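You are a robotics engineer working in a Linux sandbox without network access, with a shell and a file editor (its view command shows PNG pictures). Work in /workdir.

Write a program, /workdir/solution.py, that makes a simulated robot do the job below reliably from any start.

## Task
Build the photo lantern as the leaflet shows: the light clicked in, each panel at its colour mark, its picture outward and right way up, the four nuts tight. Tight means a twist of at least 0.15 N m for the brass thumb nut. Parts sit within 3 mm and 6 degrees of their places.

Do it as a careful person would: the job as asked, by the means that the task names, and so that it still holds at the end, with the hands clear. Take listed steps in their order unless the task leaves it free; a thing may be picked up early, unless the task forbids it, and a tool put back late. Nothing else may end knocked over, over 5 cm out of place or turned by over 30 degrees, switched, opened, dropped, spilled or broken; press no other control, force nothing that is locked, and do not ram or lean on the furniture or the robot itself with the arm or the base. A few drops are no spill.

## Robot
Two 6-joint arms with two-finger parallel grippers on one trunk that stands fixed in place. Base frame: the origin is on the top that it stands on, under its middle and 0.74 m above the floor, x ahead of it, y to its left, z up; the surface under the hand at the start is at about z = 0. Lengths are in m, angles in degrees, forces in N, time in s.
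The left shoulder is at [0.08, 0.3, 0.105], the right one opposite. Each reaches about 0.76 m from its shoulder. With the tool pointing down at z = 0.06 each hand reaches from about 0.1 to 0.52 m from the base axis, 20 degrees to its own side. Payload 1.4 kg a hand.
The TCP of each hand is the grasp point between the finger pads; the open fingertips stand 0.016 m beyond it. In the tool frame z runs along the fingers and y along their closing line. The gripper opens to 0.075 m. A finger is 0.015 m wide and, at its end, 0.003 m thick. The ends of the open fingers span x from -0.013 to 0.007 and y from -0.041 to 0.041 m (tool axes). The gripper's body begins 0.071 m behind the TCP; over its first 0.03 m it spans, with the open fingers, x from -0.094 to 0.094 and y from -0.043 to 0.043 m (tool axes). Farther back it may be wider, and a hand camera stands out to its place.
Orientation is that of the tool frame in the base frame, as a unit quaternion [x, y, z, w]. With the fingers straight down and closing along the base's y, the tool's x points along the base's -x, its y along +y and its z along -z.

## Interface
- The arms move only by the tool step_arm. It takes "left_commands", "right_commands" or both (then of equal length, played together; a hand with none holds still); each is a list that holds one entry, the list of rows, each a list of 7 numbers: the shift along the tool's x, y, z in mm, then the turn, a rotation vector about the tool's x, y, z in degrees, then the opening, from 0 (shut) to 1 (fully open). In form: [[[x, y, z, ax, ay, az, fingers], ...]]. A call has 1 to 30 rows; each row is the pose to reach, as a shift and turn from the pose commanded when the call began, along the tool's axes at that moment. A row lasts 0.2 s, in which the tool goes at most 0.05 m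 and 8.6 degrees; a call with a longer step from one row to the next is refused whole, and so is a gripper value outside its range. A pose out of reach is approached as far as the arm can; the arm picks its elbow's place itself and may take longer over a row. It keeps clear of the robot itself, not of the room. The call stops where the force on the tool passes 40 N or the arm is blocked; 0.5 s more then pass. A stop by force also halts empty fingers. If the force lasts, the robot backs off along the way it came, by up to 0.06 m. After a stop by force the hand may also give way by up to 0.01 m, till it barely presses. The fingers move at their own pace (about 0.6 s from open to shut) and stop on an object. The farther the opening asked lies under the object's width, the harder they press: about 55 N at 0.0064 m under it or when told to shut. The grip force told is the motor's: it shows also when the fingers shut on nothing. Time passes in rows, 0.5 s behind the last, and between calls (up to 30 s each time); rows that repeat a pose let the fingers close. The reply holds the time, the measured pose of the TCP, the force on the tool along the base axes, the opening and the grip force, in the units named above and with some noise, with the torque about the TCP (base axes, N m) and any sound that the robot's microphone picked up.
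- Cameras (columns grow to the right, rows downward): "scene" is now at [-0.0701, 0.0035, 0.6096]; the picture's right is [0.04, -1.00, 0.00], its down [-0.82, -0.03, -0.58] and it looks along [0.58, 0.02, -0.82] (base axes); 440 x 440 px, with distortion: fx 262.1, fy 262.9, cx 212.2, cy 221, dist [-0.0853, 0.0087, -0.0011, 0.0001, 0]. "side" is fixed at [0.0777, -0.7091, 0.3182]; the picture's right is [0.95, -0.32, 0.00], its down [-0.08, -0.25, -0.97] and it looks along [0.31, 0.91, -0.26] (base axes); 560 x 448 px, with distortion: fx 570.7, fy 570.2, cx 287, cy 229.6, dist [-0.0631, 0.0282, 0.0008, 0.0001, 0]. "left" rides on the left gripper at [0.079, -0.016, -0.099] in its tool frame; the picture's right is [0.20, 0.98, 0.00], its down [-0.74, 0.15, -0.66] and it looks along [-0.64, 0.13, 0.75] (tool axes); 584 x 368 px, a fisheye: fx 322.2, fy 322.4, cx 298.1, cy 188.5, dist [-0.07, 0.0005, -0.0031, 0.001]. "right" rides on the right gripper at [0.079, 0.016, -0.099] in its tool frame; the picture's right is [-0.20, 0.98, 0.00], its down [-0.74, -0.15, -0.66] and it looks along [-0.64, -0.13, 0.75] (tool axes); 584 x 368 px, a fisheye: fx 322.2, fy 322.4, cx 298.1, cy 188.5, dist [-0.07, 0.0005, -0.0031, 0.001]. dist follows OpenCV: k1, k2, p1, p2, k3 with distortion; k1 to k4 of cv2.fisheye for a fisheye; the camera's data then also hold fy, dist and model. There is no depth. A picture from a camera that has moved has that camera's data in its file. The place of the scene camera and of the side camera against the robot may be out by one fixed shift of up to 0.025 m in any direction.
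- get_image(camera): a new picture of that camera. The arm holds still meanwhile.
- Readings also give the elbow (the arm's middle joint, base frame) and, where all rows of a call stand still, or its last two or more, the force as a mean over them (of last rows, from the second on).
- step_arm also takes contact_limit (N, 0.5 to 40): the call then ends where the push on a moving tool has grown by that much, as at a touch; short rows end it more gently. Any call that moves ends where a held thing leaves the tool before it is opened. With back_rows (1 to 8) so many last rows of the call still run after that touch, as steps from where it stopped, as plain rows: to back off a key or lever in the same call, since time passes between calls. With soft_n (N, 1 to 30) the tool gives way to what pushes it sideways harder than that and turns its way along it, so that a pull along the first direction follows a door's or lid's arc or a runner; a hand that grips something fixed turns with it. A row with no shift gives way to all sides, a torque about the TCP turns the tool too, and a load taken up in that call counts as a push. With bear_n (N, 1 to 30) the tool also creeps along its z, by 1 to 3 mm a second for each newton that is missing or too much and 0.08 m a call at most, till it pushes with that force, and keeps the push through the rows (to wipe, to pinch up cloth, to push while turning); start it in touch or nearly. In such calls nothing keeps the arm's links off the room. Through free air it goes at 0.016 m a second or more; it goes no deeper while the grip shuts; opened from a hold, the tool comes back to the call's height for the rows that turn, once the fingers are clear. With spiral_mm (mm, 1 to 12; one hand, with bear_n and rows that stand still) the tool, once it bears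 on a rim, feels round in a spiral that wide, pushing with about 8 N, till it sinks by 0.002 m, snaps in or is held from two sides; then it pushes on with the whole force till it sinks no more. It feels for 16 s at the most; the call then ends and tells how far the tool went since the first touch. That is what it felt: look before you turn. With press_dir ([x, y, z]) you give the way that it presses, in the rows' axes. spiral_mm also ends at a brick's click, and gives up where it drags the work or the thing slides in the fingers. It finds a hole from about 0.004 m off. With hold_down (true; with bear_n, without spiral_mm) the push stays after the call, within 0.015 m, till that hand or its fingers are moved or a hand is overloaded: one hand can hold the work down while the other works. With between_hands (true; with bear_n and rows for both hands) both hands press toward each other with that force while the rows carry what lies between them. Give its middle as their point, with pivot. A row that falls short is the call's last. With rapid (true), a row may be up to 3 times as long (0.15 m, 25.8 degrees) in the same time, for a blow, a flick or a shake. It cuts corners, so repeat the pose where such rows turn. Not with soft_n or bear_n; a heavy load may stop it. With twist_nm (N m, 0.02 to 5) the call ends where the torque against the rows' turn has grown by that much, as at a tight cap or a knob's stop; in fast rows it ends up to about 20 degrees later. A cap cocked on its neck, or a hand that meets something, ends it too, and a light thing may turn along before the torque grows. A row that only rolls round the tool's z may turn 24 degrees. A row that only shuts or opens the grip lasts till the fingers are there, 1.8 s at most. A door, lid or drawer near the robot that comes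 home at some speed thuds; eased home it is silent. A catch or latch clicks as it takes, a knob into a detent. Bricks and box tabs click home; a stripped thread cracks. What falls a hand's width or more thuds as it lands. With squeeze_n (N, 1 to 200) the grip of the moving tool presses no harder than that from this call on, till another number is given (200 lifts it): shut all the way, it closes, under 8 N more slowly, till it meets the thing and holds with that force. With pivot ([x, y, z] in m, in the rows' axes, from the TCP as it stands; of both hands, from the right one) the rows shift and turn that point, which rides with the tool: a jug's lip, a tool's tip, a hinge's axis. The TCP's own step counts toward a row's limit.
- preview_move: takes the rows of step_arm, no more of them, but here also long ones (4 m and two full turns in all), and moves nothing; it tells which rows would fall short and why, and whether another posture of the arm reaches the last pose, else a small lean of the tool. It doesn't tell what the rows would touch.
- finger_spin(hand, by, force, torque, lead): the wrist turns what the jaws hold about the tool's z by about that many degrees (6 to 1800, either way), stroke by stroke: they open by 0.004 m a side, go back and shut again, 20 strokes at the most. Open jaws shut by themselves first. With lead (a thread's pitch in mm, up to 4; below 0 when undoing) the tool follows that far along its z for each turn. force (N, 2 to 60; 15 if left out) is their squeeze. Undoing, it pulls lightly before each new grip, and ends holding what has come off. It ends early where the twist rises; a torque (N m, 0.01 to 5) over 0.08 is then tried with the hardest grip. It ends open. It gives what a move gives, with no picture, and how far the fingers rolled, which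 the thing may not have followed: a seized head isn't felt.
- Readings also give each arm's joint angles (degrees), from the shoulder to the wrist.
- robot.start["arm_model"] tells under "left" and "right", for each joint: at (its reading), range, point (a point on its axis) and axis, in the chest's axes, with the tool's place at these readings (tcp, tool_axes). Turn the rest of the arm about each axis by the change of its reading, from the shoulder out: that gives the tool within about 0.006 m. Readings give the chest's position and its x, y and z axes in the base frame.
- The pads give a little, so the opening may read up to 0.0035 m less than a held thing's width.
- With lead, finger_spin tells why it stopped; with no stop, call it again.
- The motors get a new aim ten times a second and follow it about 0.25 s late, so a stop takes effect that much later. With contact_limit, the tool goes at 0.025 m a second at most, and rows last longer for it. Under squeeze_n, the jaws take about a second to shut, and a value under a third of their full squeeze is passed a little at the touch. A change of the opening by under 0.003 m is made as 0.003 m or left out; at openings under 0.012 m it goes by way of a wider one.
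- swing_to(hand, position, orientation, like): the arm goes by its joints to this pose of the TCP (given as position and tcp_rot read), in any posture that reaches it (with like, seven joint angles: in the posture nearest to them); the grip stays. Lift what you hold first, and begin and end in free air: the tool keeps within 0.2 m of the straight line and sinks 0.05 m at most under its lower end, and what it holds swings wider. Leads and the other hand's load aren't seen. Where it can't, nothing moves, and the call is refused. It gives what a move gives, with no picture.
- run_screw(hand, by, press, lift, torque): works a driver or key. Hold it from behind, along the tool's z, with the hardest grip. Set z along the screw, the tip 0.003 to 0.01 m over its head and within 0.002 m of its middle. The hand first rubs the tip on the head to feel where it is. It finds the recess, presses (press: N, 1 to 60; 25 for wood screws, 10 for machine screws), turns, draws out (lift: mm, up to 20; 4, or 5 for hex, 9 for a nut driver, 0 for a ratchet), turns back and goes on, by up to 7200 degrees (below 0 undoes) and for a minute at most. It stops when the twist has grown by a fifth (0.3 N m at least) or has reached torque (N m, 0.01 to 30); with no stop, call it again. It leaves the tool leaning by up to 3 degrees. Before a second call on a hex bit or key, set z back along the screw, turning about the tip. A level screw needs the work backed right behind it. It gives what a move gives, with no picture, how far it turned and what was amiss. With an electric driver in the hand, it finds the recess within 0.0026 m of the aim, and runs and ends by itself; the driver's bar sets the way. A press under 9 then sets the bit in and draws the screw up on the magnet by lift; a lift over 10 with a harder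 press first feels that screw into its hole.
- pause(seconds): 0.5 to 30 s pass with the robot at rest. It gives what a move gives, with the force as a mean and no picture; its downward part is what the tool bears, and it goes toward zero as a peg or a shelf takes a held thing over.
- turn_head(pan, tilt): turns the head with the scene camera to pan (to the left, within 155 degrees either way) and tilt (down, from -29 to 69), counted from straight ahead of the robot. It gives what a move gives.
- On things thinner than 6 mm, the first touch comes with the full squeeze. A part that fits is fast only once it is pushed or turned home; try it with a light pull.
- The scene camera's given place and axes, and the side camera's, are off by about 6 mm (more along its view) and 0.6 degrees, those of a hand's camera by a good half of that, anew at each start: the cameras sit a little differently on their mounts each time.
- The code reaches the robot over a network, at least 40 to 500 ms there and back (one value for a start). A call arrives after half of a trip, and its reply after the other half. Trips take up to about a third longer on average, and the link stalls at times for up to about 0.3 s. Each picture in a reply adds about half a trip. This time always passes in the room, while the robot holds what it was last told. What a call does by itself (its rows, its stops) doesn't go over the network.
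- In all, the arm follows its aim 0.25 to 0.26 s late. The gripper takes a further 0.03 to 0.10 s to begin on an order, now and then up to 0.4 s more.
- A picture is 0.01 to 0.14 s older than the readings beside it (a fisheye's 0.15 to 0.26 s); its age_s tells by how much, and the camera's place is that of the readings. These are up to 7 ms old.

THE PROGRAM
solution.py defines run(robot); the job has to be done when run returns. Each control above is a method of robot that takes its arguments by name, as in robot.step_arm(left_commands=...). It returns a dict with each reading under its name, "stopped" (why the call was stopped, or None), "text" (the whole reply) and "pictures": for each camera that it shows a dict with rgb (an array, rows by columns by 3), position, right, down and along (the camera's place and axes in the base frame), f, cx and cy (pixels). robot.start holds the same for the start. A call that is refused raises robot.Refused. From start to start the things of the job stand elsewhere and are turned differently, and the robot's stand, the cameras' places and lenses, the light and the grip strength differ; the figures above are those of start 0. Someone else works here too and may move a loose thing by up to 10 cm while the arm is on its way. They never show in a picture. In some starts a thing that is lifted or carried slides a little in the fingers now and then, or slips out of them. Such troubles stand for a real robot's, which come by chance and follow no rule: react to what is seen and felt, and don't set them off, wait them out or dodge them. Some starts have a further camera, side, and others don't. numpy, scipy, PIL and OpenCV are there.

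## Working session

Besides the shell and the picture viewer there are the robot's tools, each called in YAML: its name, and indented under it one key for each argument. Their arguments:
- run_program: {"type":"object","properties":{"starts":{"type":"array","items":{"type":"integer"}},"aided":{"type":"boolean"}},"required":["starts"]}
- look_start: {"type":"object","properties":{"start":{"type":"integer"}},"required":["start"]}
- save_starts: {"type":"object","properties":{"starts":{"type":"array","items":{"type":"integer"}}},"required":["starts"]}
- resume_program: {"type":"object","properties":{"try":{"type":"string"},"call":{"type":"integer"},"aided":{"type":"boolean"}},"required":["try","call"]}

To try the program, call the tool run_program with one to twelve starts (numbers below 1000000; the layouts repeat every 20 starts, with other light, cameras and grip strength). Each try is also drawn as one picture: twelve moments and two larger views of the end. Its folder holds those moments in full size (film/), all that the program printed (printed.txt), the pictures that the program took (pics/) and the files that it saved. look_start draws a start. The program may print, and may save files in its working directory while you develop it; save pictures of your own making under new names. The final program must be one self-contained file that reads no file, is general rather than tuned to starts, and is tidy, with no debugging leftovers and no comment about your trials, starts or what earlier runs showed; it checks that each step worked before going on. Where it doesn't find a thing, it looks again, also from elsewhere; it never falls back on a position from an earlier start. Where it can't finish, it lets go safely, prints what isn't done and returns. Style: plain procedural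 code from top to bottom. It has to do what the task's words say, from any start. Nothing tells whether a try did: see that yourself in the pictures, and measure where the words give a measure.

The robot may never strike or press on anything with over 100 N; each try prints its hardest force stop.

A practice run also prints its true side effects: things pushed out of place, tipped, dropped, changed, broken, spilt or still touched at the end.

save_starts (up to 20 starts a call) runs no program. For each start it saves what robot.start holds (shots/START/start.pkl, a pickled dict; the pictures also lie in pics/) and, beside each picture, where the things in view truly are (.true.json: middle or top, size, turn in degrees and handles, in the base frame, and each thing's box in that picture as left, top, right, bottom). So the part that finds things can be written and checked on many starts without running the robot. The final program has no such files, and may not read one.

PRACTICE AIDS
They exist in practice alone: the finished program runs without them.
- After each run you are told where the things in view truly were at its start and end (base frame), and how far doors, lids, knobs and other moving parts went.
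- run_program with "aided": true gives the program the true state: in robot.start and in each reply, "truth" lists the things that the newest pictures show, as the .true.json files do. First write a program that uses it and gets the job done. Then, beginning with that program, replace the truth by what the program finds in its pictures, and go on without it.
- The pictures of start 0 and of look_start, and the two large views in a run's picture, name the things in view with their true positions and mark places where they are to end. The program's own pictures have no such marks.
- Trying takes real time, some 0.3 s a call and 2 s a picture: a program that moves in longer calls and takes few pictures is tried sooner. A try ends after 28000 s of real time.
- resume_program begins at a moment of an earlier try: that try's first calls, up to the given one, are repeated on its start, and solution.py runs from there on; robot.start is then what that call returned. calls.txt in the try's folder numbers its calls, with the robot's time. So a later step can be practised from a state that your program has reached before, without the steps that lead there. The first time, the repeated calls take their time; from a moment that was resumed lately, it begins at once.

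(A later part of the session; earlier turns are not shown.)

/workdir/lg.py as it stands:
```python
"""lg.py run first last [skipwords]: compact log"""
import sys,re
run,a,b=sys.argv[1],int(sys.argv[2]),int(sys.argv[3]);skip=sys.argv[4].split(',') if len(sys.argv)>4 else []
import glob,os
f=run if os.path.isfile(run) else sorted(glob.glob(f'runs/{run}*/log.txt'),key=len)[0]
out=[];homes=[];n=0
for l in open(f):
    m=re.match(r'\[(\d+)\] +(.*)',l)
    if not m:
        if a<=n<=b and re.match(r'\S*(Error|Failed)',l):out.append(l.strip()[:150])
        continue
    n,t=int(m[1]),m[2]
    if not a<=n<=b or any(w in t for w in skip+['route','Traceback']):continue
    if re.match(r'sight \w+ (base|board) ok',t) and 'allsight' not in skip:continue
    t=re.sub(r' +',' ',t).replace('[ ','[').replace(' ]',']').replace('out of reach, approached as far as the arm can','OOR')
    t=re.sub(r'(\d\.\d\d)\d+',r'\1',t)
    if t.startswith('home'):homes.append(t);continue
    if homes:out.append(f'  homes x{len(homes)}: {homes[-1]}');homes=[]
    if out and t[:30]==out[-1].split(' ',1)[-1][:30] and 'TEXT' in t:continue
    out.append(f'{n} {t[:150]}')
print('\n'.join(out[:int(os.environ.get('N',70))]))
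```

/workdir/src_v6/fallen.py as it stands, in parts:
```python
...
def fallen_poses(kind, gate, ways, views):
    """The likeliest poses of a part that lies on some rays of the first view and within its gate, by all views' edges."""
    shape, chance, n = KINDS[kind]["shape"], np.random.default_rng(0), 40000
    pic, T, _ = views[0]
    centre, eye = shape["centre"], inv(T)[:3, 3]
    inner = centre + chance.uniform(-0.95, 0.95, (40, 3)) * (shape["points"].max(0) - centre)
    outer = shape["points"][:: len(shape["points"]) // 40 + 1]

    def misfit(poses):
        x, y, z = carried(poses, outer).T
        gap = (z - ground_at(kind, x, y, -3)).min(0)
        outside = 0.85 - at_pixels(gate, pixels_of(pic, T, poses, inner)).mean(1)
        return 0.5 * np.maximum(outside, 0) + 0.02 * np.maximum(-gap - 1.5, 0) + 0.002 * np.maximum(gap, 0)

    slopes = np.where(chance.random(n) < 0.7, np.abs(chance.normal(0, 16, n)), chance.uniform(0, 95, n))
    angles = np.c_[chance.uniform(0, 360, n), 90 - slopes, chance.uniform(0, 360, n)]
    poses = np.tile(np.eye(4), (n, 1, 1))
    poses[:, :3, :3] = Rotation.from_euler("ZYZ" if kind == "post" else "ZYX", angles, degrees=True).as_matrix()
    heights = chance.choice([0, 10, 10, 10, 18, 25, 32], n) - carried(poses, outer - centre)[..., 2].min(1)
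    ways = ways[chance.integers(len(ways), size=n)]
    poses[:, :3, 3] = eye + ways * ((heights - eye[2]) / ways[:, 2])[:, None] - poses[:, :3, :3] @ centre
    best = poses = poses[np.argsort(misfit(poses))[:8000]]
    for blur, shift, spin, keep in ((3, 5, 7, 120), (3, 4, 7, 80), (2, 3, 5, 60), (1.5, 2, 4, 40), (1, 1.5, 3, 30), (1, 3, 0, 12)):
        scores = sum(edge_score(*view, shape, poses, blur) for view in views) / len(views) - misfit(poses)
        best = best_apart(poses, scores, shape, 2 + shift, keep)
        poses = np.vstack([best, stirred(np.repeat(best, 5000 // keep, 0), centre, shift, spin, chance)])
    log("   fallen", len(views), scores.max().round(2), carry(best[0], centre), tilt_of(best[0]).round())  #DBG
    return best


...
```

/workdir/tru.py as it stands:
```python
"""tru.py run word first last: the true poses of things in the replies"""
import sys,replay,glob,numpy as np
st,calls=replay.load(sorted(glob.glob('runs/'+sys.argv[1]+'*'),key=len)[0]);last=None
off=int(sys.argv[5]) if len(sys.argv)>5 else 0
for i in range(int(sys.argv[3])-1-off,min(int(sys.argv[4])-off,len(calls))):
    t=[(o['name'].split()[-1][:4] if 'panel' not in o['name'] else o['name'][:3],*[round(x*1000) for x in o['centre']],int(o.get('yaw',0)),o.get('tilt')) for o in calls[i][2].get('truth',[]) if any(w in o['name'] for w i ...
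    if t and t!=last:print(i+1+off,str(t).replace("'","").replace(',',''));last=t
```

run_program:
  starts: [112,113,114,115,116,117,118,119,120,121,123,125]
  aided: true

```text
start 112: the program ran to its end; ended at 652 s after 388 calls; force stops 0; side effects: none; picture: runs/026_start112/film.png
truly, at the start (base frame, m): lantern post middle [0.457, 0.23, 0.056], turned -90.0 degrees; red lantern panel middle [0.425, -0.18, 0.054], turned -90.0 degrees; lantern post middle [0.395, 0.23, 0.056], turned -90.0 degrees; yellow lantern panel middle [0.359, -0.072, 0.054], turned -90.0 degrees; lantern post middle [0.457, 0.3, 0.056], turned -90.0 degrees; green lantern panel middle [0.359, -0.18, 0.054], turned -90.0 degrees; lantern post middle [0.395, 0.3, 0.056], turned -90.0 degrees; blue lantern panel middle [0.425, -0.072, 0.054], turned -90.0 degrees; lantern roof middle [0.216, 0.312, 0.028], turned 169.0 degrees; lantern puck light middle [0.44, 0.118, 0.023], turned 107.0 degrees; brass thumb nut middle [0.207, -0.073, 0.009], turned -62.0 degrees; brass thumb nut middle [0.267, -0.096, 0.019], turned -90.0 degrees; brass thumb nut middle [0.234, -0.145, 0.019], turned 126.0 degrees; brass thumb nut middle [0.281, -0.173, 0.019], turned -167.0 degrees; lantern base middle [0.333, 0.08, 0.068], turned -90.0 degrees; lantern kit board middle [0.355, 0.08, 0.013], turned -90.0 degrees
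truly, at the end (base frame, m): lantern post middle [0.287, 0.124, 0.068], turned -91.0 degrees; red lantern panel middle [0.424, -0.18, 0.054], turned -90.0 degrees; lantern post middle [0.378, 0.125, 0.068], turned -90.0 degrees; yellow lantern panel middle [0.358, -0.072, 0.054], turned -90.0 degrees; lantern post middle [0.288, 0.034, 0.068], turned 180.0 degrees; green lantern panel middle [0.358, -0.18, 0.054], turned -90.0 degrees; lantern post middle [0.378, 0.034, 0.068], turned -90.0 degrees; blue lantern panel middle [0.335, 0.13, 0.134], turned -168.0 degrees; lantern roof middle [0.214, 0.312, 0.027], turned 170.0 degrees; lantern puck light middle [0.333, 0.08, 0.038], turned 72.0 degrees; brass thumb nut middle [0.207, -0.073, 0.009], turned -62.0 degrees; brass thumb nut middle [0.267, -0.096, 0.019], turned -90.0 degrees; brass thumb nut middle [0.234, -0.145, 0.019], turned 126.0 degrees; brass thumb nut middle [0.281, -0.173, 0.019], turned -167.0 degrees; orange club t-shirt middle [0.315, -0.534, 0.033], its own corners (two of the hem, then the upper outer ends) [[0.249, -0.537, 0.002], [0.306, -0.539, 0.001], [0.343, -0.633, 0.001], [0.258, -0.456, 0.006]], the middle of its top edge [0.397, -0.54, 0.002], 20% lying open; lantern base middle [0.333, 0.08, 0.068], turned -90.0 degrees
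Stopped: a pose is out of the right arm's reach. Not done: the blue panel, the green panel, the yellow panel, the red panel, the roof, nut 1, nut 2, nut 3, nut 4.

start 113: the program ran to its end; ended at 225 s after 153 calls; force stops 0; side effects: none; picture: runs/026_start113/film.png
truly, at the start (base frame, m): lantern post middle [0.407, 0.18, 0.056], turned -90.0 degrees; red lantern panel middle [0.375, -0.23, 0.054], turned -90.0 degrees; lantern post middle [0.345, 0.18, 0.056], turned -90.0 degrees; yellow lantern panel middle [0.309, -0.122, 0.054], turned -90.0 degrees; lantern post middle [0.407, 0.25, 0.056], turned -90.0 degrees; green lantern panel middle [0.309, -0.23, 0.054], turned -90.0 degrees; lantern post middle [0.345, 0.25, 0.056], turned -90.0 degrees; blue lantern panel middle [0.375, -0.122, 0.054], turned -90.0 degrees; lantern roof middle [0.21, 0.194, 0.028], turned -45.0 degrees; lantern puck light middle [0.406, 0.108, 0.023], turned 177.0 degrees; brass thumb nut middle [0.153, -0.101, 0.009], turned -103.0 degrees; brass thumb nut middle [0.217, -0.146, 0.019], turned -90.0 degrees; brass thumb nut middle [0.232, -0.196, 0.019], turned 81.0 degrees; brass thumb nut middle [0.217, -0.254, 0.019], turned -90.0 degrees; photo lantern leaflet middle [0.569, -0.077, 0.133], turned -88.0 degrees; lantern base middle [0.283, 0.03, 0.068], turned -90.0 degrees
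truly, at the end (base frame, m): lantern post middle [0.407, 0.18, 0.056], turned -90.0 degrees; red lantern panel middle [0.375, -0.23, 0.054], turned -90.0 degrees; lantern post middle [0.365, 0.074, 0.024], turned 19.0 degrees; yellow lantern panel middle [0.309, -0.122, 0.054], turned -90.0 degrees; lantern post middle [0.407, 0.25, 0.056], turned -90.0 degrees; green lantern panel middle [0.309, -0.23, 0.054], turned -90.0 degrees; lantern post middle [0.328, -0.015, 0.068], turned 180.0 degrees; blue lantern panel middle [0.375, -0.122, 0.054], turned -90.0 degrees; lantern roof middle [0.21, 0.194, 0.028], turned -45.0 degrees; lantern puck light middle [0.283, 0.03, 0.038], turned 118.0 degrees; brass thumb nut middle [0.153, -0.101, 0.009], turned -103.0 degrees; brass thumb nut middle [0.217, -0.146, 0.019], turned -90.0 degrees; brass thumb nut middle [0.232, -0.196, 0.019], turned 81.0 degrees; brass thumb nut middle [0.217, -0.254, 0.019], turned -90.0 degrees; orange club t-shirt middle [0.265, -0.584, 0.033], its own corners (two of the hem, then the upper outer ends) [[0.199, -0.587, 0.002], [0.256, -0.589, 0.001], [0.293, -0.683, 0.001], [0.208, -0.506, 0.006]], the middle of its top edge [0.347, -0.59, 0.002], 20% lying open
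ENDED AttributeError("'float' object has no attribute 'round'")

start 114: the program ran to its end; ended at 1600 s after 873 calls; force stops 0; side effects: none; picture: runs/026_start114/film.png
truly, at the start (base frame, m): lantern post middle [0.457, 0.18, 0.056], turned -90.0 degrees; red lantern panel middle [0.425, -0.23, 0.054], turned -90.0 degrees; lantern post middle [0.395, 0.18, 0.056], turned -90.0 degrees; yellow lantern panel middle [0.359, -0.122, 0.054], turned -90.0 degrees; lantern post middle [0.457, 0.25, 0.056], turned -90.0 degrees; green lantern panel middle [0.359, -0.23, 0.054], turned -90.0 degrees; lantern post middle [0.395, 0.25, 0.056], turned -90.0 degrees; blue lantern panel middle [0.425, -0.122, 0.054], turned -90.0 degrees; lantern roof middle [0.264, 0.307, 0.028], turned -52.0 degrees; lantern puck light middle [0.434, 0.039, 0.023], turned -104.0 degrees; brass thumb nut middle [0.275, -0.085, 0.019], turned 96.0 degrees; brass thumb nut middle [0.172, -0.114, 0.009], turned 37.0 degrees; brass thumb nut middle [0.273, -0.151, 0.019], turned 171.0 degrees; brass thumb nut middle [0.258, -0.244, 0.019], turned -132.0 degrees; lantern base middle [0.333, 0.03, 0.068], turned -90.0 degrees; lantern kit board middle [0.355, 0.03, 0.013], turned -90.0 degrees
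truly, at the end (base frame, m): lantern post middle [0.288, 0.075, 0.067], turned -91.0 degrees; red lantern panel middle [0.287, 0.03, 0.069], turned -90.0 degrees; lantern post middle [0.378, 0.075, 0.067], turned -90.0 degrees; yellow lantern panel middle [0.332, -0.016, 0.069], turned 0.0 degrees; lantern post middle [0.288, -0.015, 0.067], turned 180.0 degrees; green lantern panel middle [0.377, 0.029, 0.069], turned 90.0 degrees; lantern post middle [0.377, -0.016, 0.067], turned -91.0 degrees; blue lantern panel middle [0.332, 0.075, 0.069], turned 179.0 degrees; lantern roof middle [0.332, 0.031, 0.131], turned -90.0 degrees; lantern puck light middle [0.333, 0.03, 0.038], turned -169.0 degrees; brass thumb nut middle [0.378, 0.075, 0.126], turned 75.0 degrees; brass thumb nut middle [0.288, -0.015, 0.126], turned -50.0 degrees; brass thumb nut middle [0.378, -0.015, 0.126], turned 145.0 degrees; brass thumb nut middle [0.288, 0.075, 0.126], turned -157.0 degrees; lantern base middle [0.333, 0.03, 0.068], turned -90.0 degrees; orange club t-shirt middle [0.315, -0.584, 0.033], its own corners (two of the hem, then the upper outer ends) [[0.249, -0.587, 0.002], [0.306, -0.589, 0.001], [0.343, -0.683, 0.001], [0.258, -0.506, 0.006]], the middle of its top edge [0.397, -0.59, 0.002], 20% lying open
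The lantern is built.

start 115: the program ran to its end; ended at 1572 s after 869 calls; force stops 0; side effects: none; picture: runs/026_start115/film.png
truly, at the start (base frame, m): lantern post middle [0.457, 0.13, 0.056], turned -90.0 degrees; red lantern panel middle [0.425, -0.28, 0.054], turned -90.0 degrees; lantern post middle [0.395, 0.13, 0.056], turned -90.0 degrees; yellow lantern panel middle [0.359, -0.172, 0.054], turned -90.0 degrees; lantern post middle [0.457, 0.2, 0.056], turned -90.0 degrees; green lantern panel middle [0.359, -0.28, 0.054], turned -90.0 degrees; lantern post middle [0.395, 0.2, 0.056], turned -90.0 degrees; blue lantern panel middle [0.425, -0.172, 0.054], turned -90.0 degrees; lantern roof middle [0.224, 0.226, 0.028], turned -179.0 degrees; lantern puck light middle [0.468, 0.007, 0.023], turned 25.0 degrees; brass thumb nut middle [0.25, -0.114, 0.019], turned -70.0 degrees; brass thumb nut middle [0.221, -0.166, 0.019], turned -19.0 degrees; brass thumb nut middle [0.253, -0.26, 0.019], turned 31.0 degrees; brass thumb nut middle [0.242, -0.378, 0.009], turned 95.0 degrees; lantern kit board middle [0.355, -0.02, 0.013], turned -90.0 degrees; lantern base middle [0.333, -0.02, 0.068], turned -90.0 degrees
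truly, at the end (base frame, m): lantern post middle [0.288, 0.025, 0.067], turned 180.0 degrees; red lantern panel middle [0.289, -0.019, 0.069], turned -90.0 degrees; lantern post middle [0.378, 0.025, 0.067], turned -90.0 degrees; yellow lantern panel middle [0.333, -0.065, 0.069], turned -1.0 degrees; lantern post middle [0.288, -0.065, 0.067], turned 180.0 degrees; green lantern panel middle [0.378, -0.02, 0.069], turned 90.0 degrees; lantern post middle [0.378, -0.066, 0.067], turned -180.0 degrees; blue lantern panel middle [0.334, 0.025, 0.069], turned 179.0 degrees; lantern roof middle [0.333, -0.021, 0.131], turned 90.0 degrees; lantern puck light middle [0.333, -0.02, 0.038], turned -23.0 degrees; brass thumb nut middle [0.378, 0.025, 0.126], turned -95.0 degrees; brass thumb nut middle [0.288, -0.065, 0.126], turned -87.0 degrees; brass thumb nut middle [0.378, -0.065, 0.126], turned -17.0 degrees; brass thumb nut middle [0.288, 0.025, 0.126], turned -170.0 degrees; lantern base middle [0.333, -0.02, 0.068], turned -90.0 degrees; lantern kit board middle [0.355, -0.02, 0.013], turned -90.0 degrees
The lantern is built.

start 116: the program ran to its end; ended at 1669 s after 914 calls; force stops 0; side effects: none; picture: runs/026_start116/film.png
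truly, at the start (base frame, m): lantern post middle [0.457, 0.13, 0.056], turned -90.0 degrees; red lantern panel middle [0.425, -0.28, 0.054], turned -90.0 degrees; lantern post middle [0.395, 0.13, 0.056], turned -90.0 degrees; yellow lantern panel middle [0.359, -0.172, 0.054], turned -90.0 degrees; lantern post middle [0.457, 0.2, 0.056], turned -90.0 degrees; green lantern panel middle [0.359, -0.28, 0.054], turned -90.0 degrees; lantern post middle [0.395, 0.2, 0.056], turned -90.0 degrees; blue lantern panel middle [0.425, -0.172, 0.054], turned -90.0 degrees; lantern roof middle [0.223, 0.125, 0.028], turned 90.0 degrees; lantern puck light middle [0.452, -0.087, 0.023], turned -112.0 degrees; brass thumb nut middle [0.198, -0.179, 0.011], turned 81.0 degrees; brass thumb nut middle [0.267, -0.196, 0.019], turned -90.0 degrees; brass thumb nut middle [0.178, -0.238, 0.009], turned -96.0 degrees; brass thumb nut middle [0.241, -0.324, 0.019], turned -15.0 degrees; lantern kit board middle [0.355, -0.02, 0.013], turned -90.0 degrees; lantern base middle [0.333, -0.02, 0.068], turned -90.0 degrees
truly, at the end (base frame, m): lantern post middle [0.288, 0.026, 0.067], turned 180.0 degrees; red lantern panel middle [0.287, -0.019, 0.069], turned -91.0 degrees; lantern post middle [0.378, 0.025, 0.067], turned -90.0 degrees; yellow lantern panel middle [0.332, -0.066, 0.069], turned -1.0 degrees; lantern post middle [0.287, -0.065, 0.067], turned 180.0 degrees; green lantern panel middle [0.377, -0.021, 0.069], turned 90.0 degrees; lantern post middle [0.378, -0.066, 0.067], turned 180.0 degrees; blue lantern panel middle [0.332, 0.026, 0.069], turned 179.0 degrees; lantern roof middle [0.333, -0.02, 0.131], turned 89.0 degrees; lantern puck light middle [0.333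, -0.02, 0.038], turned -89.0 degrees; brass thumb nut middle [0.378, -0.065, 0.126], turned 46.0 degrees; brass thumb nut middle [0.378, 0.025, 0.126], turned -80.0 degrees; brass thumb nut middle [0.288, 0.025, 0.126], turned -178.0 degrees; brass thumb nut middle [0.288, -0.065, 0.126], turned 44.0 degrees; lantern base middle [0.333, -0.02, 0.068], turned -90.0 degrees; lantern kit board middle [0.355, -0.02, 0.013], turned -90.0 degrees
The lantern is built.

start 117: the program ran to its end; ended at 1616 s after 878 calls; force stops 0; side effects: none; picture: runs/026_start117/film.png
truly, at the start (base frame, m): lantern post middle [0.457, 0.13, 0.056], turned -90.0 degrees; red lantern panel middle [0.425, -0.28, 0.054], turned -90.0 degrees; lantern post middle [0.395, 0.13, 0.056], turned -90.0 degrees; yellow lantern panel middle [0.359, -0.172, 0.054], turned -90.0 degrees; lantern post middle [0.457, 0.2, 0.056], turned -90.0 degrees; green lantern panel middle [0.359, -0.28, 0.054], turned -90.0 degrees; lantern post middle [0.395, 0.2, 0.056], turned -90.0 degrees; blue lantern panel middle [0.425, -0.172, 0.054], turned -90.0 degrees; lantern roof middle [0.268, 0.274, 0.028], turned 37.0 degrees; lantern puck light middle [0.449, 0.051, 0.023], turned -2.0 degrees; brass thumb nut middle [0.226, -0.174, 0.019], turned 14.0 degrees; brass thumb nut middle [0.267, -0.196, 0.019], turned -90.0 degrees; brass thumb nut middle [0.186, -0.225, 0.009], turned 138.0 degrees; brass thumb nut middle [0.273, -0.325, 0.019], turned 116.0 degrees; lantern kit board middle [0.355, -0.02, 0.013], turned -90.0 degrees; lantern base middle [0.333, -0.02, 0.068], turned -90.0 degrees
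truly, at the end (base frame, m): lantern post middle [0.288, 0.026, 0.067], turned 180.0 degrees; red lantern panel middle [0.287, -0.019, 0.069], turned -90.0 degrees; lantern post middle [0.378, 0.025, 0.067], turned -90.0 degrees; yellow lantern panel middle [0.332, -0.065, 0.069], turned -1.0 degrees; lantern post middle [0.287, -0.064, 0.067], turned 180.0 degrees; green lantern panel middle [0.377, -0.021, 0.069], turned 90.0 degrees; lantern post middle [0.378, -0.065, 0.067], turned -179.0 degrees; blue lantern panel middle [0.333, 0.025, 0.069], turned 179.0 degrees; lantern roof middle [0.333, -0.02, 0.131], turned 0.0 degrees; lantern puck light middle [0.333, -0.02, 0.038], turned 25.0 degrees; brass thumb nut middle [0.378, -0.065, 0.126], turned -55.0 degrees; brass thumb nut middle [0.378, 0.025, 0.126], turned -81.0 degrees; brass thumb nut middle [0.288, 0.025, 0.126], turned 51.0 degrees; brass thumb nut middle [0.288, -0.065, 0.126], turned 104.0 degrees; lantern base middle [0.333, -0.02, 0.068], turned -90.0 degrees; lantern kit board middle [0.355, -0.02, 0.013], turned -90.0 degrees
The lantern is built.

start 118: the program ran to its end; ended at 1746 s after 882 calls; force stops 0; side effects: none; picture: runs/026_start118/film.png
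truly, at the start (base frame, m): lantern post middle [0.457, 0.13, 0.056], turned -90.0 degrees; red lantern panel middle [0.425, -0.28, 0.054], turned -90.0 degrees; lantern post middle [0.395, 0.13, 0.056], turned -90.0 degrees; yellow lantern panel middle [0.359, -0.172, 0.054], turned -90.0 degrees; lantern post middle [0.457, 0.2, 0.056], turned -90.0 degrees; green lantern panel middle [0.359, -0.28, 0.054], turned -90.0 degrees; lantern post middle [0.395, 0.2, 0.056], turned -90.0 degrees; blue lantern panel middle [0.425, -0.172, 0.054], turned -90.0 degrees; lantern roof middle [0.276, 0.281, 0.028], turned -95.0 degrees; lantern puck light middle [0.45, -0.093, 0.023], turned 86.0 degrees; brass thumb nut middle [0.209, -0.116, 0.01], turned -134.0 degrees; brass thumb nut middle [0.204, -0.205, 0.009], turned -25.0 degrees; brass thumb nut middle [0.267, -0.25, 0.019], turned -90.0 degrees; brass thumb nut middle [0.267, -0.304, 0.019], turned -90.0 degrees; lantern kit board middle [0.355, -0.02, 0.013], turned -90.0 degrees; lantern base middle [0.333, -0.02, 0.068], turned -90.0 degrees
truly, at the end (base frame, m): lantern post middle [0.288, 0.026, 0.067], turned 180.0 degrees; red lantern panel middle [0.288, -0.019, 0.069], turned -91.0 degrees; lantern post middle [0.378, 0.025, 0.067], turned -90.0 degrees; yellow lantern panel middle [0.332, -0.066, 0.069], turned -1.0 degrees; lantern post middle [0.287, -0.065, 0.067], turned 180.0 degrees; green lantern panel middle [0.377, -0.021, 0.069], turned 89.0 degrees; lantern post middle [0.378, -0.066, 0.067], turned 180.0 degrees; blue lantern panel middle [0.332, 0.025, 0.069], turned 179.0 degrees; lantern roof middle [0.333, -0.02, 0.131], turned 179.0 degrees; lantern puck light middle [0.333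, -0.02, 0.038], turned 110.0 degrees; brass thumb nut middle [0.288, -0.065, 0.126], turned 161.0 degrees; brass thumb nut middle [0.288, 0.025, 0.126], turned 11.0 degrees; brass thumb nut middle [0.378, 0.025, 0.126], turned -122.0 degrees; brass thumb nut middle [0.378, -0.065, 0.126], turned -127.0 degrees; lantern base middle [0.333, -0.02, 0.068], turned -90.0 degrees; lantern kit board middle [0.355, -0.02, 0.013], turned -90.0 degrees
The lantern is built.

start 119: the program ran to its end; ended at 2016 s after 910 calls; force stops 0; side effects: none; picture: runs/026_start119/film.png
truly, at the start (base frame, m): lantern post middle [0.457, 0.13, 0.056], turned -90.0 degrees; red lantern panel middle [0.425, -0.28, 0.054], turned -90.0 degrees; lantern post middle [0.395, 0.13, 0.056], turned -90.0 degrees; yellow lantern panel middle [0.359, -0.172, 0.054], turned -90.0 degrees; lantern post middle [0.457, 0.2, 0.056], turned -90.0 degrees; green lantern panel middle [0.359, -0.28, 0.054], turned -90.0 degrees; lantern post middle [0.395, 0.2, 0.056], turned -90.0 degrees; blue lantern panel middle [0.425, -0.172, 0.054], turned -90.0 degrees; lantern roof middle [0.287, 0.15, 0.028], turned 1.0 degrees; lantern puck light middle [0.452, 0.012, 0.023], turned 28.0 degrees; brass thumb nut middle [0.246, -0.117, 0.019], turned -14.0 degrees; brass thumb nut middle [0.279, -0.162, 0.019], turned 20.0 degrees; brass thumb nut middle [0.225, -0.214, 0.019], turned -169.0 degrees; brass thumb nut middle [0.251, -0.333, 0.019], turned -59.0 degrees; lantern kit board middle [0.355, -0.02, 0.013], turned -90.0 degrees; lantern base middle [0.333, -0.02, 0.068], turned -90.0 degrees
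truly, at the end (base frame, m): lantern post middle [0.288, 0.025, 0.067], turned -180.0 degrees; red lantern panel middle [0.288, -0.019, 0.069], turned -90.0 degrees; lantern post middle [0.378, 0.025, 0.067], turned -90.0 degrees; yellow lantern panel middle [0.333, -0.066, 0.069], turned 0.0 degrees; lantern post middle [0.288, -0.065, 0.067], turned 179.0 degrees; green lantern panel middle [0.378, -0.02, 0.069], turned 90.0 degrees; lantern post middle [0.378, -0.066, 0.067], turned 180.0 degrees; blue lantern panel middle [0.334, 0.026, 0.069], turned 180.0 degrees; lantern roof middle [0.333, -0.021, 0.131], turned -1.0 degrees; lantern puck light middle [0.333, -0.02, 0.038], turned 4.0 degrees; brass thumb nut middle [0.378, -0.066, 0.126], turned 25.0 degrees; brass thumb nut middle [0.378, 0.024, 0.126], turned -1.0 degrees; brass thumb nut middle [0.288, 0.025, 0.126], turned -129.0 degrees; brass thumb nut middle [0.288, -0.065, 0.126], turned -65.0 degrees; lantern base middle [0.333, -0.02, 0.068], turned -90.0 degrees; lantern kit board middle [0.355, -0.02, 0.013], turned -90.0 degrees
The lantern is built.

start 120: the program ran to its end; ended at 1769 s after 936 calls; force stops 0; side effects: none; picture: runs/026_start120/film.png
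truly, at the start (base frame, m): lantern post middle [0.457, 0.18, 0.056], turned -90.0 degrees; red lantern panel middle [0.425, -0.23, 0.054], turned -90.0 degrees; lantern post middle [0.395, 0.18, 0.056], turned -90.0 degrees; yellow lantern panel middle [0.359, -0.122, 0.054], turned -90.0 degrees; lantern post middle [0.457, 0.25, 0.056], turned -90.0 degrees; green lantern panel middle [0.359, -0.23, 0.054], turned -90.0 degrees; lantern post middle [0.395, 0.25, 0.056], turned -90.0 degrees; blue lantern panel middle [0.425, -0.122, 0.054], turned -90.0 degrees; lantern roof middle [0.274, 0.211, 0.028], turned -46.0 degrees; lantern puck light middle [0.469, 0.067, 0.023], turned -5.0 degrees; brass thumb nut middle [0.205, -0.065, 0.011], turned 93.0 degrees; brass thumb nut middle [0.226, -0.124, 0.019], turned -26.0 degrees; brass thumb nut middle [0.286, -0.185, 0.019], turned 178.0 degrees; brass thumb nut middle [0.267, -0.254, 0.019], turned -90.0 degrees; lantern base middle [0.333, 0.03, 0.068], turned -90.0 degrees; lantern kit board middle [0.355, 0.03, 0.013], turned -90.0 degrees
truly, at the end (base frame, m): lantern post middle [0.288, 0.075, 0.067], turned -90.0 degrees; red lantern panel middle [0.288, 0.031, 0.069], turned -90.0 degrees; lantern post middle [0.378, 0.075, 0.067], turned -90.0 degrees; yellow lantern panel middle [0.333, -0.015, 0.069], turned -1.0 degrees; lantern post middle [0.288, -0.015, 0.067], turned 180.0 degrees; green lantern panel middle [0.378, 0.029, 0.069], turned 89.0 degrees; lantern post middle [0.378, -0.016, 0.067], turned 179.0 degrees; blue lantern panel middle [0.334, 0.076, 0.069], turned 180.0 degrees; lantern roof middle [0.333, 0.029, 0.131], turned -90.0 degrees; lantern puck light middle [0.333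, 0.03, 0.038], turned -75.0 degrees; brass thumb nut middle [0.288, -0.015, 0.126], turned -74.0 degrees; brass thumb nut middle [0.288, 0.075, 0.126], turned -39.0 degrees; brass thumb nut middle [0.378, 0.075, 0.126], turned 169.0 degrees; brass thumb nut middle [0.378, -0.015, 0.126], turned -124.0 degrees; lantern base middle [0.333, 0.03, 0.068], turned -90.0 degrees; orange club t-shirt middle [0.315, -0.584, 0.033], its own corners (two of the hem, then the upper outer ends) [[0.249, -0.587, 0.002], [0.306, -0.589, 0.001], [0.343, -0.683, 0.001], [0.258, -0.506, 0.006]], the middle of its top edge [0.397, -0.59, 0.002], 20% lying open
The lantern is built.

start 121: the program ran to its end; ended at 2075 s after 932 calls; force stops 0; side effects: none; picture: runs/026_start121/film.png
truly, at the start (base frame, m): lantern post middle [0.407, 0.18, 0.056], turned -90.0 degrees; red lantern panel middle [0.375, -0.23, 0.054], turned -90.0 degrees; lantern post middle [0.345, 0.18, 0.056], turned -90.0 degrees; yellow lantern panel middle [0.309, -0.122, 0.054], turned -90.0 degrees; lantern post middle [0.407, 0.25, 0.056], turned -90.0 degrees; green lantern panel middle [0.309, -0.23, 0.054], turned -90.0 degrees; lantern post middle [0.345, 0.25, 0.056], turned -90.0 degrees; blue lantern panel middle [0.375, -0.122, 0.054], turned -90.0 degrees; lantern roof middle [0.239, 0.308, 0.028], turned -66.0 degrees; lantern puck light middle [0.393, -0.022, 0.023], turned -101.0 degrees; brass thumb nut middle [0.232, -0.075, 0.019], turned 100.0 degrees; brass thumb nut middle [0.209, -0.173, 0.019], turned 111.0 degrees; brass thumb nut middle [0.129, -0.197, 0.009], turned 71.0 degrees; brass thumb nut middle [0.217, -0.254, 0.019], turned -90.0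 degrees; lantern base middle [0.283, 0.03, 0.068], turned -90.0 degrees; lantern kit board middle [0.305, 0.03, 0.013], turned -90.0 degrees
truly, at the end (base frame, m): lantern post middle [0.238, 0.075, 0.067], turned -90.0 degrees; red lantern panel middle [0.239, 0.031, 0.069], turned -90.0 degrees; lantern post middle [0.328, 0.075, 0.067], turned -90.0 degrees; yellow lantern panel middle [0.283, -0.015, 0.069], turned -1.0 degrees; lantern post middle [0.238, -0.015, 0.067], turned 180.0 degrees; green lantern panel middle [0.329, 0.031, 0.069], turned 90.0 degrees; lantern post middle [0.328, -0.016, 0.067], turned 180.0 degrees; blue lantern panel middle [0.284, 0.076, 0.069], turned 180.0 degrees; lantern roof middle [0.283, 0.029, 0.131], turned 180.0 degrees; lantern puck light middle [0.283, 0.03, 0.038], turned -77.0 degrees; brass thumb nut middle [0.238, 0.075, 0.126], turned 63.0 degrees; brass thumb nut middle [0.328, 0.075, 0.126], turned 54.0 degrees; brass thumb nut middle [0.238, -0.015, 0.126], turned 41.0 degrees; brass thumb nut middle [0.328, -0.015, 0.126], turned -52.0 degrees; lantern base middle [0.283, 0.03, 0.068], turned -90.0 degrees; orange club t-shirt middle [0.265, -0.584, 0.033], its own corners (two of the hem, then the upper outer ends) [[0.199, -0.587, 0.002], [0.256, -0.589, 0.001], [0.293, -0.683, 0.001], [0.208, -0.506, 0.006]], the middle of its top edge [0.347, -0.59, 0.002], 20% lying open
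The lantern is built.

start 123: the program ran to its end; ended at 1582 s after 877 calls; force stops 0; side effects: none; picture: runs/026_start123/film.png
truly, at the start (base frame, m): lantern post middle [0.407, 0.18, 0.056], turned -90.0 degrees; red lantern panel middle [0.375, -0.23, 0.054], turned -90.0 degrees; lantern post middle [0.345, 0.18, 0.056], turned -90.0 degrees; yellow lantern panel middle [0.309, -0.122, 0.054], turned -90.0 degrees; lantern post middle [0.407, 0.25, 0.056], turned -90.0 degrees; green lantern panel middle [0.309, -0.23, 0.054], turned -90.0 degrees; lantern post middle [0.345, 0.25, 0.056], turned -90.0 degrees; blue lantern panel middle [0.375, -0.122, 0.054], turned -90.0 degrees; lantern roof middle [0.207, 0.263, 0.028], turned -124.0 degrees; lantern puck light middle [0.41, 0.069, 0.023], turned -14.0 degrees; brass thumb nut middle [0.144, -0.063, 0.009], turned 151.0 degrees; brass thumb nut middle [0.236, -0.096, 0.019], turned -47.0 degrees; brass thumb nut middle [0.157, -0.208, 0.009], turned -19.0 degrees; brass thumb nut middle [0.217, -0.254, 0.019], turned -90.0 degrees; photo lantern leaflet middle [0.564, -0.048, 0.133], turned -91.0 degrees; lantern base middle [0.283, 0.03, 0.068], turned -90.0 degrees
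truly, at the end (base frame, m): lantern post middle [0.238, 0.076, 0.067], turned 180.0 degrees; red lantern panel middle [0.238, 0.031, 0.069], turned -90.0 degrees; lantern post middle [0.328, 0.075, 0.067], turned -91.0 degrees; yellow lantern panel middle [0.282, -0.016, 0.069], turned -1.0 degrees; lantern post middle [0.238, -0.015, 0.067], turned 178.0 degrees; green lantern panel middle [0.327, 0.029, 0.069], turned 90.0 degrees; lantern post middle [0.328, -0.015, 0.067], turned -179.0 degrees; blue lantern panel middle [0.283, 0.076, 0.069], turned 179.0 degrees; lantern roof middle [0.284, 0.03, 0.131], turned 179.0 degrees; lantern puck light middle [0.283, 0.03, 0.038], turned -24.0 degrees; brass thumb nut middle [0.238, 0.075, 0.126], turned 115.0 degrees; brass thumb nut middle [0.328, -0.015, 0.126], turned -119.0 degrees; brass thumb nut middle [0.238, -0.015, 0.126], turned 46.0 degrees; brass thumb nut middle [0.328, 0.075, 0.126], turned -123.0 degrees; lantern base middle [0.283, 0.03, 0.068], turned -90.0 degrees; orange club t-shirt middle [0.265, -0.584, 0.033], its own corners (two of the hem, then the upper outer ends) [[0.199, -0.587, 0.002], [0.256, -0.589, 0.001], [0.293, -0.683, 0.001], [0.208, -0.506, 0.006]], the middle of its top edge [0.347, -0.59, 0.002], 20% lying open
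The lantern is built.

start 125: the program ran to its end; ended at 467 s after 277 calls; force stops 0; side effects: none; picture: runs/026_start125/film.png
truly, at the start (base frame, m): lantern post middle [0.407, 0.18, 0.056], turned -90.0 degrees; red lantern panel middle [0.375, -0.23, 0.054], turned -90.0 degrees; lantern post middle [0.345, 0.18, 0.056], turned -90.0 degrees; yellow lantern panel middle [0.309, -0.122, 0.054], turned -90.0 degrees; lantern post middle [0.407, 0.25, 0.056], turned -90.0 degrees; green lantern panel middle [0.309, -0.23, 0.054], turned -90.0 degrees; lantern post middle [0.345, 0.25, 0.056], turned -90.0 degrees; blue lantern panel middle [0.375, -0.122, 0.054], turned -90.0 degrees; lantern roof middle [0.196, 0.325, 0.028], turned 110.0 degrees; lantern puck light middle [0.421, -0.014, 0.023], turned 124.0 degrees; brass thumb nut middle [0.217, -0.092, 0.019], turned -90.0 degrees; brass thumb nut middle [0.138, -0.119, 0.009], turned 81.0 degrees; brass thumb nut middle [0.155, -0.178, 0.011], turned -99.0 degrees; brass thumb nut middle [0.232, -0.251, 0.019], turned 46.0 degrees; lantern base middle [0.283, 0.03, 0.068], turned -90.0 degrees; lantern kit board middle [0.305, 0.03, 0.013], turned -90.0 degrees
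truly, at the end (base frame, m): lantern post middle [0.238, 0.075, 0.068], turned 180.0 degrees; red lantern panel middle [0.375, -0.23, 0.054], turned -90.0 degrees; lantern post middle [0.328, 0.074, 0.068], turned -90.0 degrees; yellow lantern panel middle [0.308, -0.122, 0.054], turned -90.0 degrees; lantern post middle [0.239, -0.015, 0.068], turned 179.0 degrees; green lantern panel middle [0.309, -0.23, 0.054], turned -90.0 degrees; lantern post middle [0.329, -0.015, 0.068], turned -180.0 degrees; blue lantern panel middle [0.356, -0.121, 0.026], turned -90.0 degrees; lantern roof middle [0.196, 0.325, 0.028], turned 110.0 degrees; lantern puck light middle [0.283, 0.03, 0.038], turned 155.0 degrees; brass thumb nut middle [0.217, -0.092, 0.019], turned -90.0 degrees; brass thumb nut middle [0.138, -0.119, 0.009], turned 81.0 degrees; brass thumb nut middle [0.155, -0.178, 0.011], turned -99.0 degrees; brass thumb nut middle [0.232, -0.251, 0.019], turned 46.0 degrees; orange club t-shirt middle [0.265, -0.584, 0.033], its own corners (two of the hem, then the upper outer ends) [[0.199, -0.587, 0.002], [0.256, -0.589, 0.001], [0.293, -0.683, 0.001], [0.208, -0.506, 0.006]], the middle of its top edge [0.347, -0.59, 0.002], 20% lying open
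ENDED AttributeError("'float' object has no attribute 'round'")
```

```bash
cd /workdir && cat sm.sh && ./sm.sh 026 2>&1 | cut -c1-260 | head -70; grep -c preview runs/026*/log.txt | tr '\n' ' '
```

```text
#!/bin/bash
# sm.sh NNN : troubles of each try of a batch
for d in $(ls -d runs/$1_* | sort -V); do echo "== ${d#runs/} $(grep CHECKP $d/log.txt | tail -1 | awk '{print $3,$1,$5,$7,$8}') $(grep -c "] FINISHED" $d/log.txt)"; grep -E "FAILED|LOST|heard: (th|cr)|MOVED" $d/log.txt | sed -E "s/ +/ /g; s/TEXT //; s/; the commanded.*//; s/stopped in row//g" | cut -c1-${W:-100} | awk '{k=$0; sub(/^\[[0-9]+\]/,"",k); if(k!=p)print; p=k}' | head -${N:-9}; done
== 026_start112 post3 [239] 347.9 42 00:38 1
[64] MOVED light [-0.54 0.19 0.82 0.92 2.13 0.05]
[259] MOVED panel 0 [-0.21 -1.8 -0.04 -1.8 0.71 0.57]
[381] FAILED the panel 0 didn't go into its slots
[381] FAILED a pose is out of the right arm's reach
== 026_start113 post1 [133] 193.6 24 00:34 0
[150] FAILED the left arm was stopped:  5 (left hand): the held thing left the tool
[150] LOST post 2
== 026_start114 nut3 [867] 1587.7 132 01:02 1
== 026_start115 nut3 [863] 1560.3 146 01:01 1
[344] MOVED panel 2 [-0.44 0.25 1.8 -0.04 0.2 0. ]
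== 026_start116 nut3 [908] 1656.1 141 01:03 1
[593] FAILED the right arm was stopped: out of reach
== 026_start117 nut3 [872] 1603.2 131 01:04 1
[198] MOVED post 0 [-0.7 -0.31 0.13 0.31 -0.41 0.52]
== 026_start118 nut3 [876] 1733.1 146 01:05 1
[354] MOVED panel 2 [ 1.04 0.06 -1.91 -0.05 -0.43 0.15]
== 026_start119 nut3 [904] 2001.2 136 01:09 1
[151] MOVED post 2 [ 1.32 -0.38 -17.05 -0.56 -0.4 0.19]
[194] MOVED post 0 [ 1.18 -0.4 -19.95 -0.36 -1.34 0.5 ]
[241] MOVED post 3 [ -0.32 0. -22.46 -0.13 0.24 0.14]
== 026_start120 nut3 [930] 1756.0 142 01:06 1
[51] MOVED light [ 5.91 -1.16 -0.43 0.27 0. -0. ]
[70] MOVED light [-0.36 -0.09 0.32 0.11 0.11 -0.09]
== 026_start121 nut3 [926] 2058.1 171 01:09 1
== 026_start123 nut3 [871] 1570.8 149 01:03 1
== 026_start125 post3 [244] 404.1 38 00:38 0
[263] FAILED the right arm was stopped:  4 (right hand): the held thing left the tool
[263] LOST panel 0
runs/026_start112/log.txt:0 runs/026_start113/log.txt:0 runs/026_start114/log.txt:0 runs/026_start115/log.txt:0 runs/026_start116/log.txt:0 runs/026_start117/log.txt:0 runs/026_start118/log.txt:0 runs/026_start119/log.txt:0 runs/026_start120/log.txt:0 runs/026_start121/log.txt:4 runs/026_start123/log.txt:1 runs/026_start125/log.txt:0 
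```

```bash
cd /workdir && N=70 python3 lg.py 026_start112 240 388 "sight ,retake,CHECKP,watch,route,home" | cut -c1-170
```

```text
244 scene 0.64 [0.29 -0.17 -0.28 0.05 0.02 0.]
244 spots roof 
244 spots nut [[-64.2, -176.4, 2.7], [-50.3, -251.5, 2.6], [-97.8, -223.9, 2.6], [-126.6, -152.5, 1.8], [-115.6, 236.6, 1.5]]
244 grip panel 0 1.0 right fingers [0.02 0.47 -0.88] [-0. 5.29 77.38]
253 arrived [-0.11 -2.23 0.01 0.05 0.07 0.03]
254 held at [-0.86 -1.33 6.55] gap 2.0 [0. 0.03 -0.02]
255 stand 1.0 [-30. -125. 10. 0. 0. 107.49]
259 MOVED panel 0 [-0.21 -1.8 -0.04 -1.8 0.71 0.57]
261 touch down [0.38 -0.34 -0.01 -0.16 0.18 0.06] [-1. 0.1 3.9]
265 held at [-0.43 -2.46 8.73] gap 2.0 [0. -0.15 -0.01]
291 depth [1.76 -2.29 -0.98] [0.6 -0.5 1.1]
314 depth [-0.33 0.85 -0.72] [-0.6 -0.4 0.4]
337 depth [-0.39 0.92 -0.55] [-0.7 2. 3.4]
360 depth [0.38 -6.69 -0.31] [0. 1. 3.4]
379 depth [-0.08 0.78 -0.18] [-0.5 1. 1.7]
381 FAILED the panel 0 didn't go into its slots
381 FAILED a pose is out of the right arm's reach
381 FAILED a pose is out of the right arm's reach
381 FAILED a pose is out of the right arm's reach
381 FAILED a pose is out of the right arm's reach
381 FAILED a pose is out of the right arm's reach
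381 GAVE UP a pose is out of the right arm's reach
388 FINISHED 651.7
```

```bash
cd /workdir && N=14 python3 lg.py 026_start113 134 153 "sight ,retake,CHECKP,watch,home" | cut -c1-170; N=18 python3 lg.py 026_start125 245 277 "sight ,retake,CHECKP,watch,home" | cut -c1-170;  N=10 python3 lg.py 026_start116 590 594 "sight ,retake,CHECKP,watch,home" | cut -c1-250; cat sv.py | head -20
```

```text
138 scene 0.77 [-0.02 -0.11 0.04 0.04 -0.01 -0.01]
138 spots roof [[-76.0, 162.0, 1.7]]
138 spots nut [[-65.8, -284.8, 2.7], [-50.0, -225.5, 2.7], [-65.8, -176.1, 2.7], [-128.7, -130.6, 1.9]]
138 grip post 2 1.0 left fingers [0.37 0. -0.93] [-4.66 0. 70.2]
145 arrived [-0.2 -0.22 -0.29 -0.13 -0.12 -0.44]
146 held at [-2.04 -0.3 6.99] gap 19.2 [0.08 -0. 0.43]
149 TEXT ['stopped in row 5 (left hand): the held thing left the tool; the commanded pose is now the measured one']
150 took up aim [-0.03 -0. 0. 0. 0. -0.02]
150 FAILED the left arm was stopped: stopped in row 5 (left hand): the held thing left the tool; the commanded pose is now the measured one
150 LOST post 2
153 scene 0.77 [0.06 -0.04 -0.03 -0. 0.02 -0.04]
153 spots roof [[-76.0, 162.0, 1.7]]
153 spots nut [[-65.8, -284.8, 2.7], [-50.0, -225.5, 2.7], [-65.8, -176.1, 2.7], [-128.7, -130.6, 1.9]]
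AttributeError: 'float' object has no attribute 'round'
249 scene 0.64 [-0.15 0.19 0.23 -0.05 0.05 -0.06]
249 spots roof [[-90.0, 292.0, 1.4]]
249 spots nut [[-65.4, -122.5, 2.7], [-51.6, -280.6, 2.4], [-132.9, -207.1, 1.9], [-145.0, -148.8, 1.9]]
249 grip panel 0 1.0 right fingers [0.05 0.47 -0.88] [-0. 5.29 77.38]
258 arrived [-1.28 -0.8 0.83 -0.25 -0.03 -0.3]
259 held at [-2.33 -0.65 6.62] gap 2.2 [0. -0.13 0.16]
260 stand 1.0 [-30. -125. 10. 0. 0. 167.25]
262 TEXT ['stopped in row 4 (right hand): the held thing left the tool; the commanded pose is now the measured one']
263 took up aim [-0.05 -0.04 0. -0.01 -0.01 -0.02]
263 FAILED the right arm was stopped: stopped in row 4 (right hand): the held thing left the tool; the commanded pose is now the measured one
263 LOST panel 0
266 inspect panel 0 0 0.0 [0. 0. 0. 0.]
272 inspect panel 0 3 0.0 [0.62 0. 0. 0.]
277 scene 0.66 [-0.08 -0.13 0.07 0.09 0.07 0.03]
277 spots roof [[-90.0, 292.0, 1.4]]
277 spots nut [[-65.4, -122.5, 2.7], [-51.6, -280.6, 2.5], [-132.9, -205.1, 1.9], [-145.0, -148.8, 1.9]]
AttributeError: 'float' object has no attribute 'round'
592 TEXT ["right hand OOR: row 17 (row 17: the arm would meet the robot's body; short by 0.00 m and 5.0 degrees)"]
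593 took up aim [0.05 0.01 0. 0.05 -0.02 0.08]
593 FAILED the right arm was stopped: out of reach
"""sv.py run word first last [zoom] [cols]: draws the sightings of things whose name holds word between calls first..last"""
import sys
from replay import *
import dev,cv2
run,word,a,b=sys.argv[1],sys.argv[2],int(sys.argv[3]),int(sys.argv[4])
size=int(sys.argv[5]) if len(sys.argv)>5 else 480
cols=int(sys.argv[6]) if len(sys.argv)>6 else 3
ims=[]
def hook(g,pic,name,view,z,good):
    if word in name and a<=pic.get('n',0)<=b:
        _,shape,place,bl=view;T=place(z);E=g['visible_pieces'](pic,shape,T,bl)
        if not len(E):return
        uv,n,tr=g['find_edges'](pic,E,T,2);p=g['project'](pic,g['carry'](T,E[:,:3]));ok=(abs(((uv-p)*n).sum(1))<.9)&(tr>.15)
        c=(p.min(0)+p.max(0))/2;r=max((p.max(0)-p.min(0)).max()/2+12,25);zz=size/2/r
        raw=dev.draw(pic,[],zz,(c[0]-r,c[1]-r,c[0]+r,c[1]+r))
        im=dev.draw(pic,[(E[ok],T,(0,255,0)),(E[~ok],T,(0,0,255))],zz,(c[0]-r,c[1]-r,c[0]+r,c[1]+r))
        cv2.putText(im,f"{pic['n']} {pic['hand']} {name} {'ok' if good else 'BAD'} {ok.mean():.2f}",(4,16),0,.5,(255,255,0),1)
        if os.environ.get('RAW'):ims.append(raw)
        ims.append(im)
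try:replay(run,hook,upto=b+1)
```

```bash
cd /workdir && sed -i 's/tilt_of(best\[0\]).round())/round(tilt_of(best[0])))/' src/fallen.py && grep -n "\.round(" src/{arm,est,plan,find,seek,fallen,hold,right,steps,nuts,job,fit}.py | cut -c1-150; N=75 python3 lg.py 026_start112 254 316 "retake,CHECKP,route,board,l base,r base" | cut -c1-150; python3 tru.py 026_start112 blue 250 320 | head -30
```

```text
src/seek.py:109:    log("   spots", kind, np.array(spots[:5])[:, [0, 1, 3]].round(1).tolist() if spots else "")  #DBG
src/seek.py:232:        log("panel colours", shares.ravel(), [f[-1][1].mean().round(2) for f in faces.values()])  #DBG
src/fallen.py:40:    way = np.round(np.arctan2(-along[..., 0], along[..., 1]) * 8 / np.pi).astype(int) % 8
src/fallen.py:98:    log("   fallen", len(views), scores.max().round(2), carry(best[0], centre), round(tilt_of(best[0])))  #DBG
src/hold.py:224:        log("   home", n, miss.ravel(), "z", off_goal(name, goal(), points[0])[2].round(1))  #DBG
src/steps.py:98:        inward = np.round(T[:3, :3].T @ on_base(goal)[:3, 1] * -np.sign(y))
src/fit.py:45:    shape["solids"].append(hull.equations[np.unique(hull.equations.round(4), axis=0, return_index=True)[1]])
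src/fit.py:52:    points = points[np.unique((points / 4).round(), axis=0, return_index=True)[1]]
src/fit.py:242:            way = np.round(np.arctan2(normal[:, 1], normal[:, 0]) * 8 / np.pi).astype(int) % 8
254 held at [-0.86 -1.33 6.55] gap 2.0 [0. 0.03 -0.02]
255 stand 1.0 [-30. -125. 10. 0. 0. 107.49]
259 sight r panel 0 ok 0.82 37 z2=0.7 [-0. -0.1 -0.2 -0.5 0.3 0.1]
259 sight r panel 0 ok 0.96 44 z2=2.2 [-0.2 -1.8 -0. -1.8 0.7 0.6]
259 MOVED panel 0 [-0.21 -1.8 -0.04 -1.8 0.71 0.57]
259 sight r panel 0 ok 0.96 44 z2=0.1 [-0.1 -0.3 -0.2 0.1 0. 0.1]
261 touch down [0.38 -0.34 -0.01 -0.16 0.18 0.06] [-1. 0.1 3.9]
265 held at [-0.43 -2.46 8.73] gap 2.0 [0. -0.15 -0.01]
270 sight r post 2 ok 0.68 15 z2=0.5 [-0.1 0.3 0.4 0. 0. -0.]
270 sight r panel 0 ok 0.93 37 z2=7.1 [-0.4 1.6 1.1 -2.8 0.8 0.7]
270 sight r panel 0 ok 0.93 38 z2=3.3 [-0.4 1.9 1.1 -3.2 0.8 0.7]
  homes x1: home 0 [1.63 1.18 1.64 1.18] z 5.0
274 sight r post 2 BAD 0.45 10 z2=0.3 [-0. -0.2 0.2 0. 0. -0.]
274 sight r panel 0 ok 0.88 37 z2=0.1 [-0.1 -0.2 -0. -0.2 0. 0.]
274 sight r panel 0 ok 0.88 37 z2=0.0 [-0.1 -0.3 -0.1 -0.2 0. 0.]
  homes x17: home 17 [-0.43 -1.89 -0.76 -1.88] z 4.8
291 depth [1.76 -2.29 -0.98] [0.6 -0.5 1.1]
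  homes x1: home 0 [-5.13 -0.71 -5.03 -0.71] z 2.2
297 sight r post 2 ok 0.71 17 z2=2.5 [0. -1. -0.1 0. 0. -0.7]
297 sight r panel 0 ok 0.90 38 z2=0.1 [-0.1 -0.2 0. -0. 0. 0.]
297 sight r panel 0 ok 0.88 37 z2=0.1 [-0.1 -0.3 -0. 0. -0. 0.1]
  homes x17: home 17 [1.11 0.65 1.25 0.65] z 2.6
314 depth [-0.33 0.85 -0.72] [-0.6 -0.4 0.4]
250 [(blu 425 -72 54 -90 2)]
254 [(blu 425 -72 54 -90 3)]
255 [(blu 424 -72 81 -90 2)]
257 [(blu 302 -44 78 -162 0)]
258 [(blu 302 -45 78 -162 0)]
260 [(blu 299 -46 62 -163 2)]
261 [(blu 300 -46 55 -163 2)]
263 [(blu 298 -45 54 -163 1)]
264 [(blu 298 -46 54 -163 0)]
265 [(blu 298 -45 54 -162 0)]
266 [(blu 297 -46 80 -162 0)]
268 [(blu 327 125 176 -180 0)]
271 [(blu 323 128 163 180 3)]
272 [(blu 325 127 166 180 3)]
275 [(blu 324 128 162 180 2)]
276 [(blu 327 126 159 180 3)]
277 [(blu 327 125 160 179 2)]
278 [(blu 324 127 164 180 3)]
279 [(blu 324 128 163 180 3)]
280 [(blu 324 128 163 180 2)]
281 [(blu 322 128 158 -180 2)]
282 [(blu 323 128 161 180 3)]
283 [(blu 323 128 162 180 2)]
284 [(blu 323 128 161 180 2)]
285 [(blu 323 128 162 -180 2)]
286 [(blu 325 127 166 180 3)]
287 [(blu 324 127 164 180 3)]
288 [(blu 327 124 161 179 2)]
289 [(blu 327 122 161 179 2)]
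290 [(blu 327 125 164 179 3)]
```

```bash
cd /workdir && OMP_NUM_THREADS=1 cat replay.py | head -40
```

```text
"""replay(run_dir, hook=None, sol=None, upto=None): runs the run's solution.py (or sol) against the recorded replies. returns globals"""
import sys,pickle,numpy as np,os
class End(BaseException):pass
def load(run):
    f=open(run+'/log.pkl','rb');st=pickle.load(f);calls=[]
    if isinstance(st,tuple):return st
    while True:
        try:calls.append(pickle.load(f))
        except Exception:return st,calls
def replay(run,hook=None,sol=None,upto=None,patch=None,before=None):
    run=os.path.abspath(run);g={};f=sol or run+'/solution.py';exec(compile(open(f).read(),f,'exec'),g)
    st,calls=load(run)
    os.makedirs('/tmp/replay',exist_ok=True);g['DBG']['logfile']='/tmp/replay/log.txt';open('/tmp/replay/log.txt','w')
    g['DBG']['hook']=(lambda *a:hook(g,*a)) if hook else (lambda *a:None)
    class R:
        start=st;Refused=ValueError;i=0
        def __getattr__(s,k):
            def call(**kw):
                if R.i>=len(calls) or (upto and R.i+g['DBG'].get('first',0)>=upto):raise End()
                if before:before(g,R.i+g['DBG'].get('first',0),k,kw)
                c=calls[R.i];R.i+=1
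                if c[0]!=k:print('replay diverges at',R.i,k,c[0]);raise End()
                return c[2]
            return call
    if patch:patch(g)
    cwd=os.getcwd();os.chdir('/tmp/replay')
    rec=g['Recorder'](R());g['link']['robot']=rec
    try:g['main'](rec)
    except End:pass
    finally:os.chdir(cwd)
    return g
```

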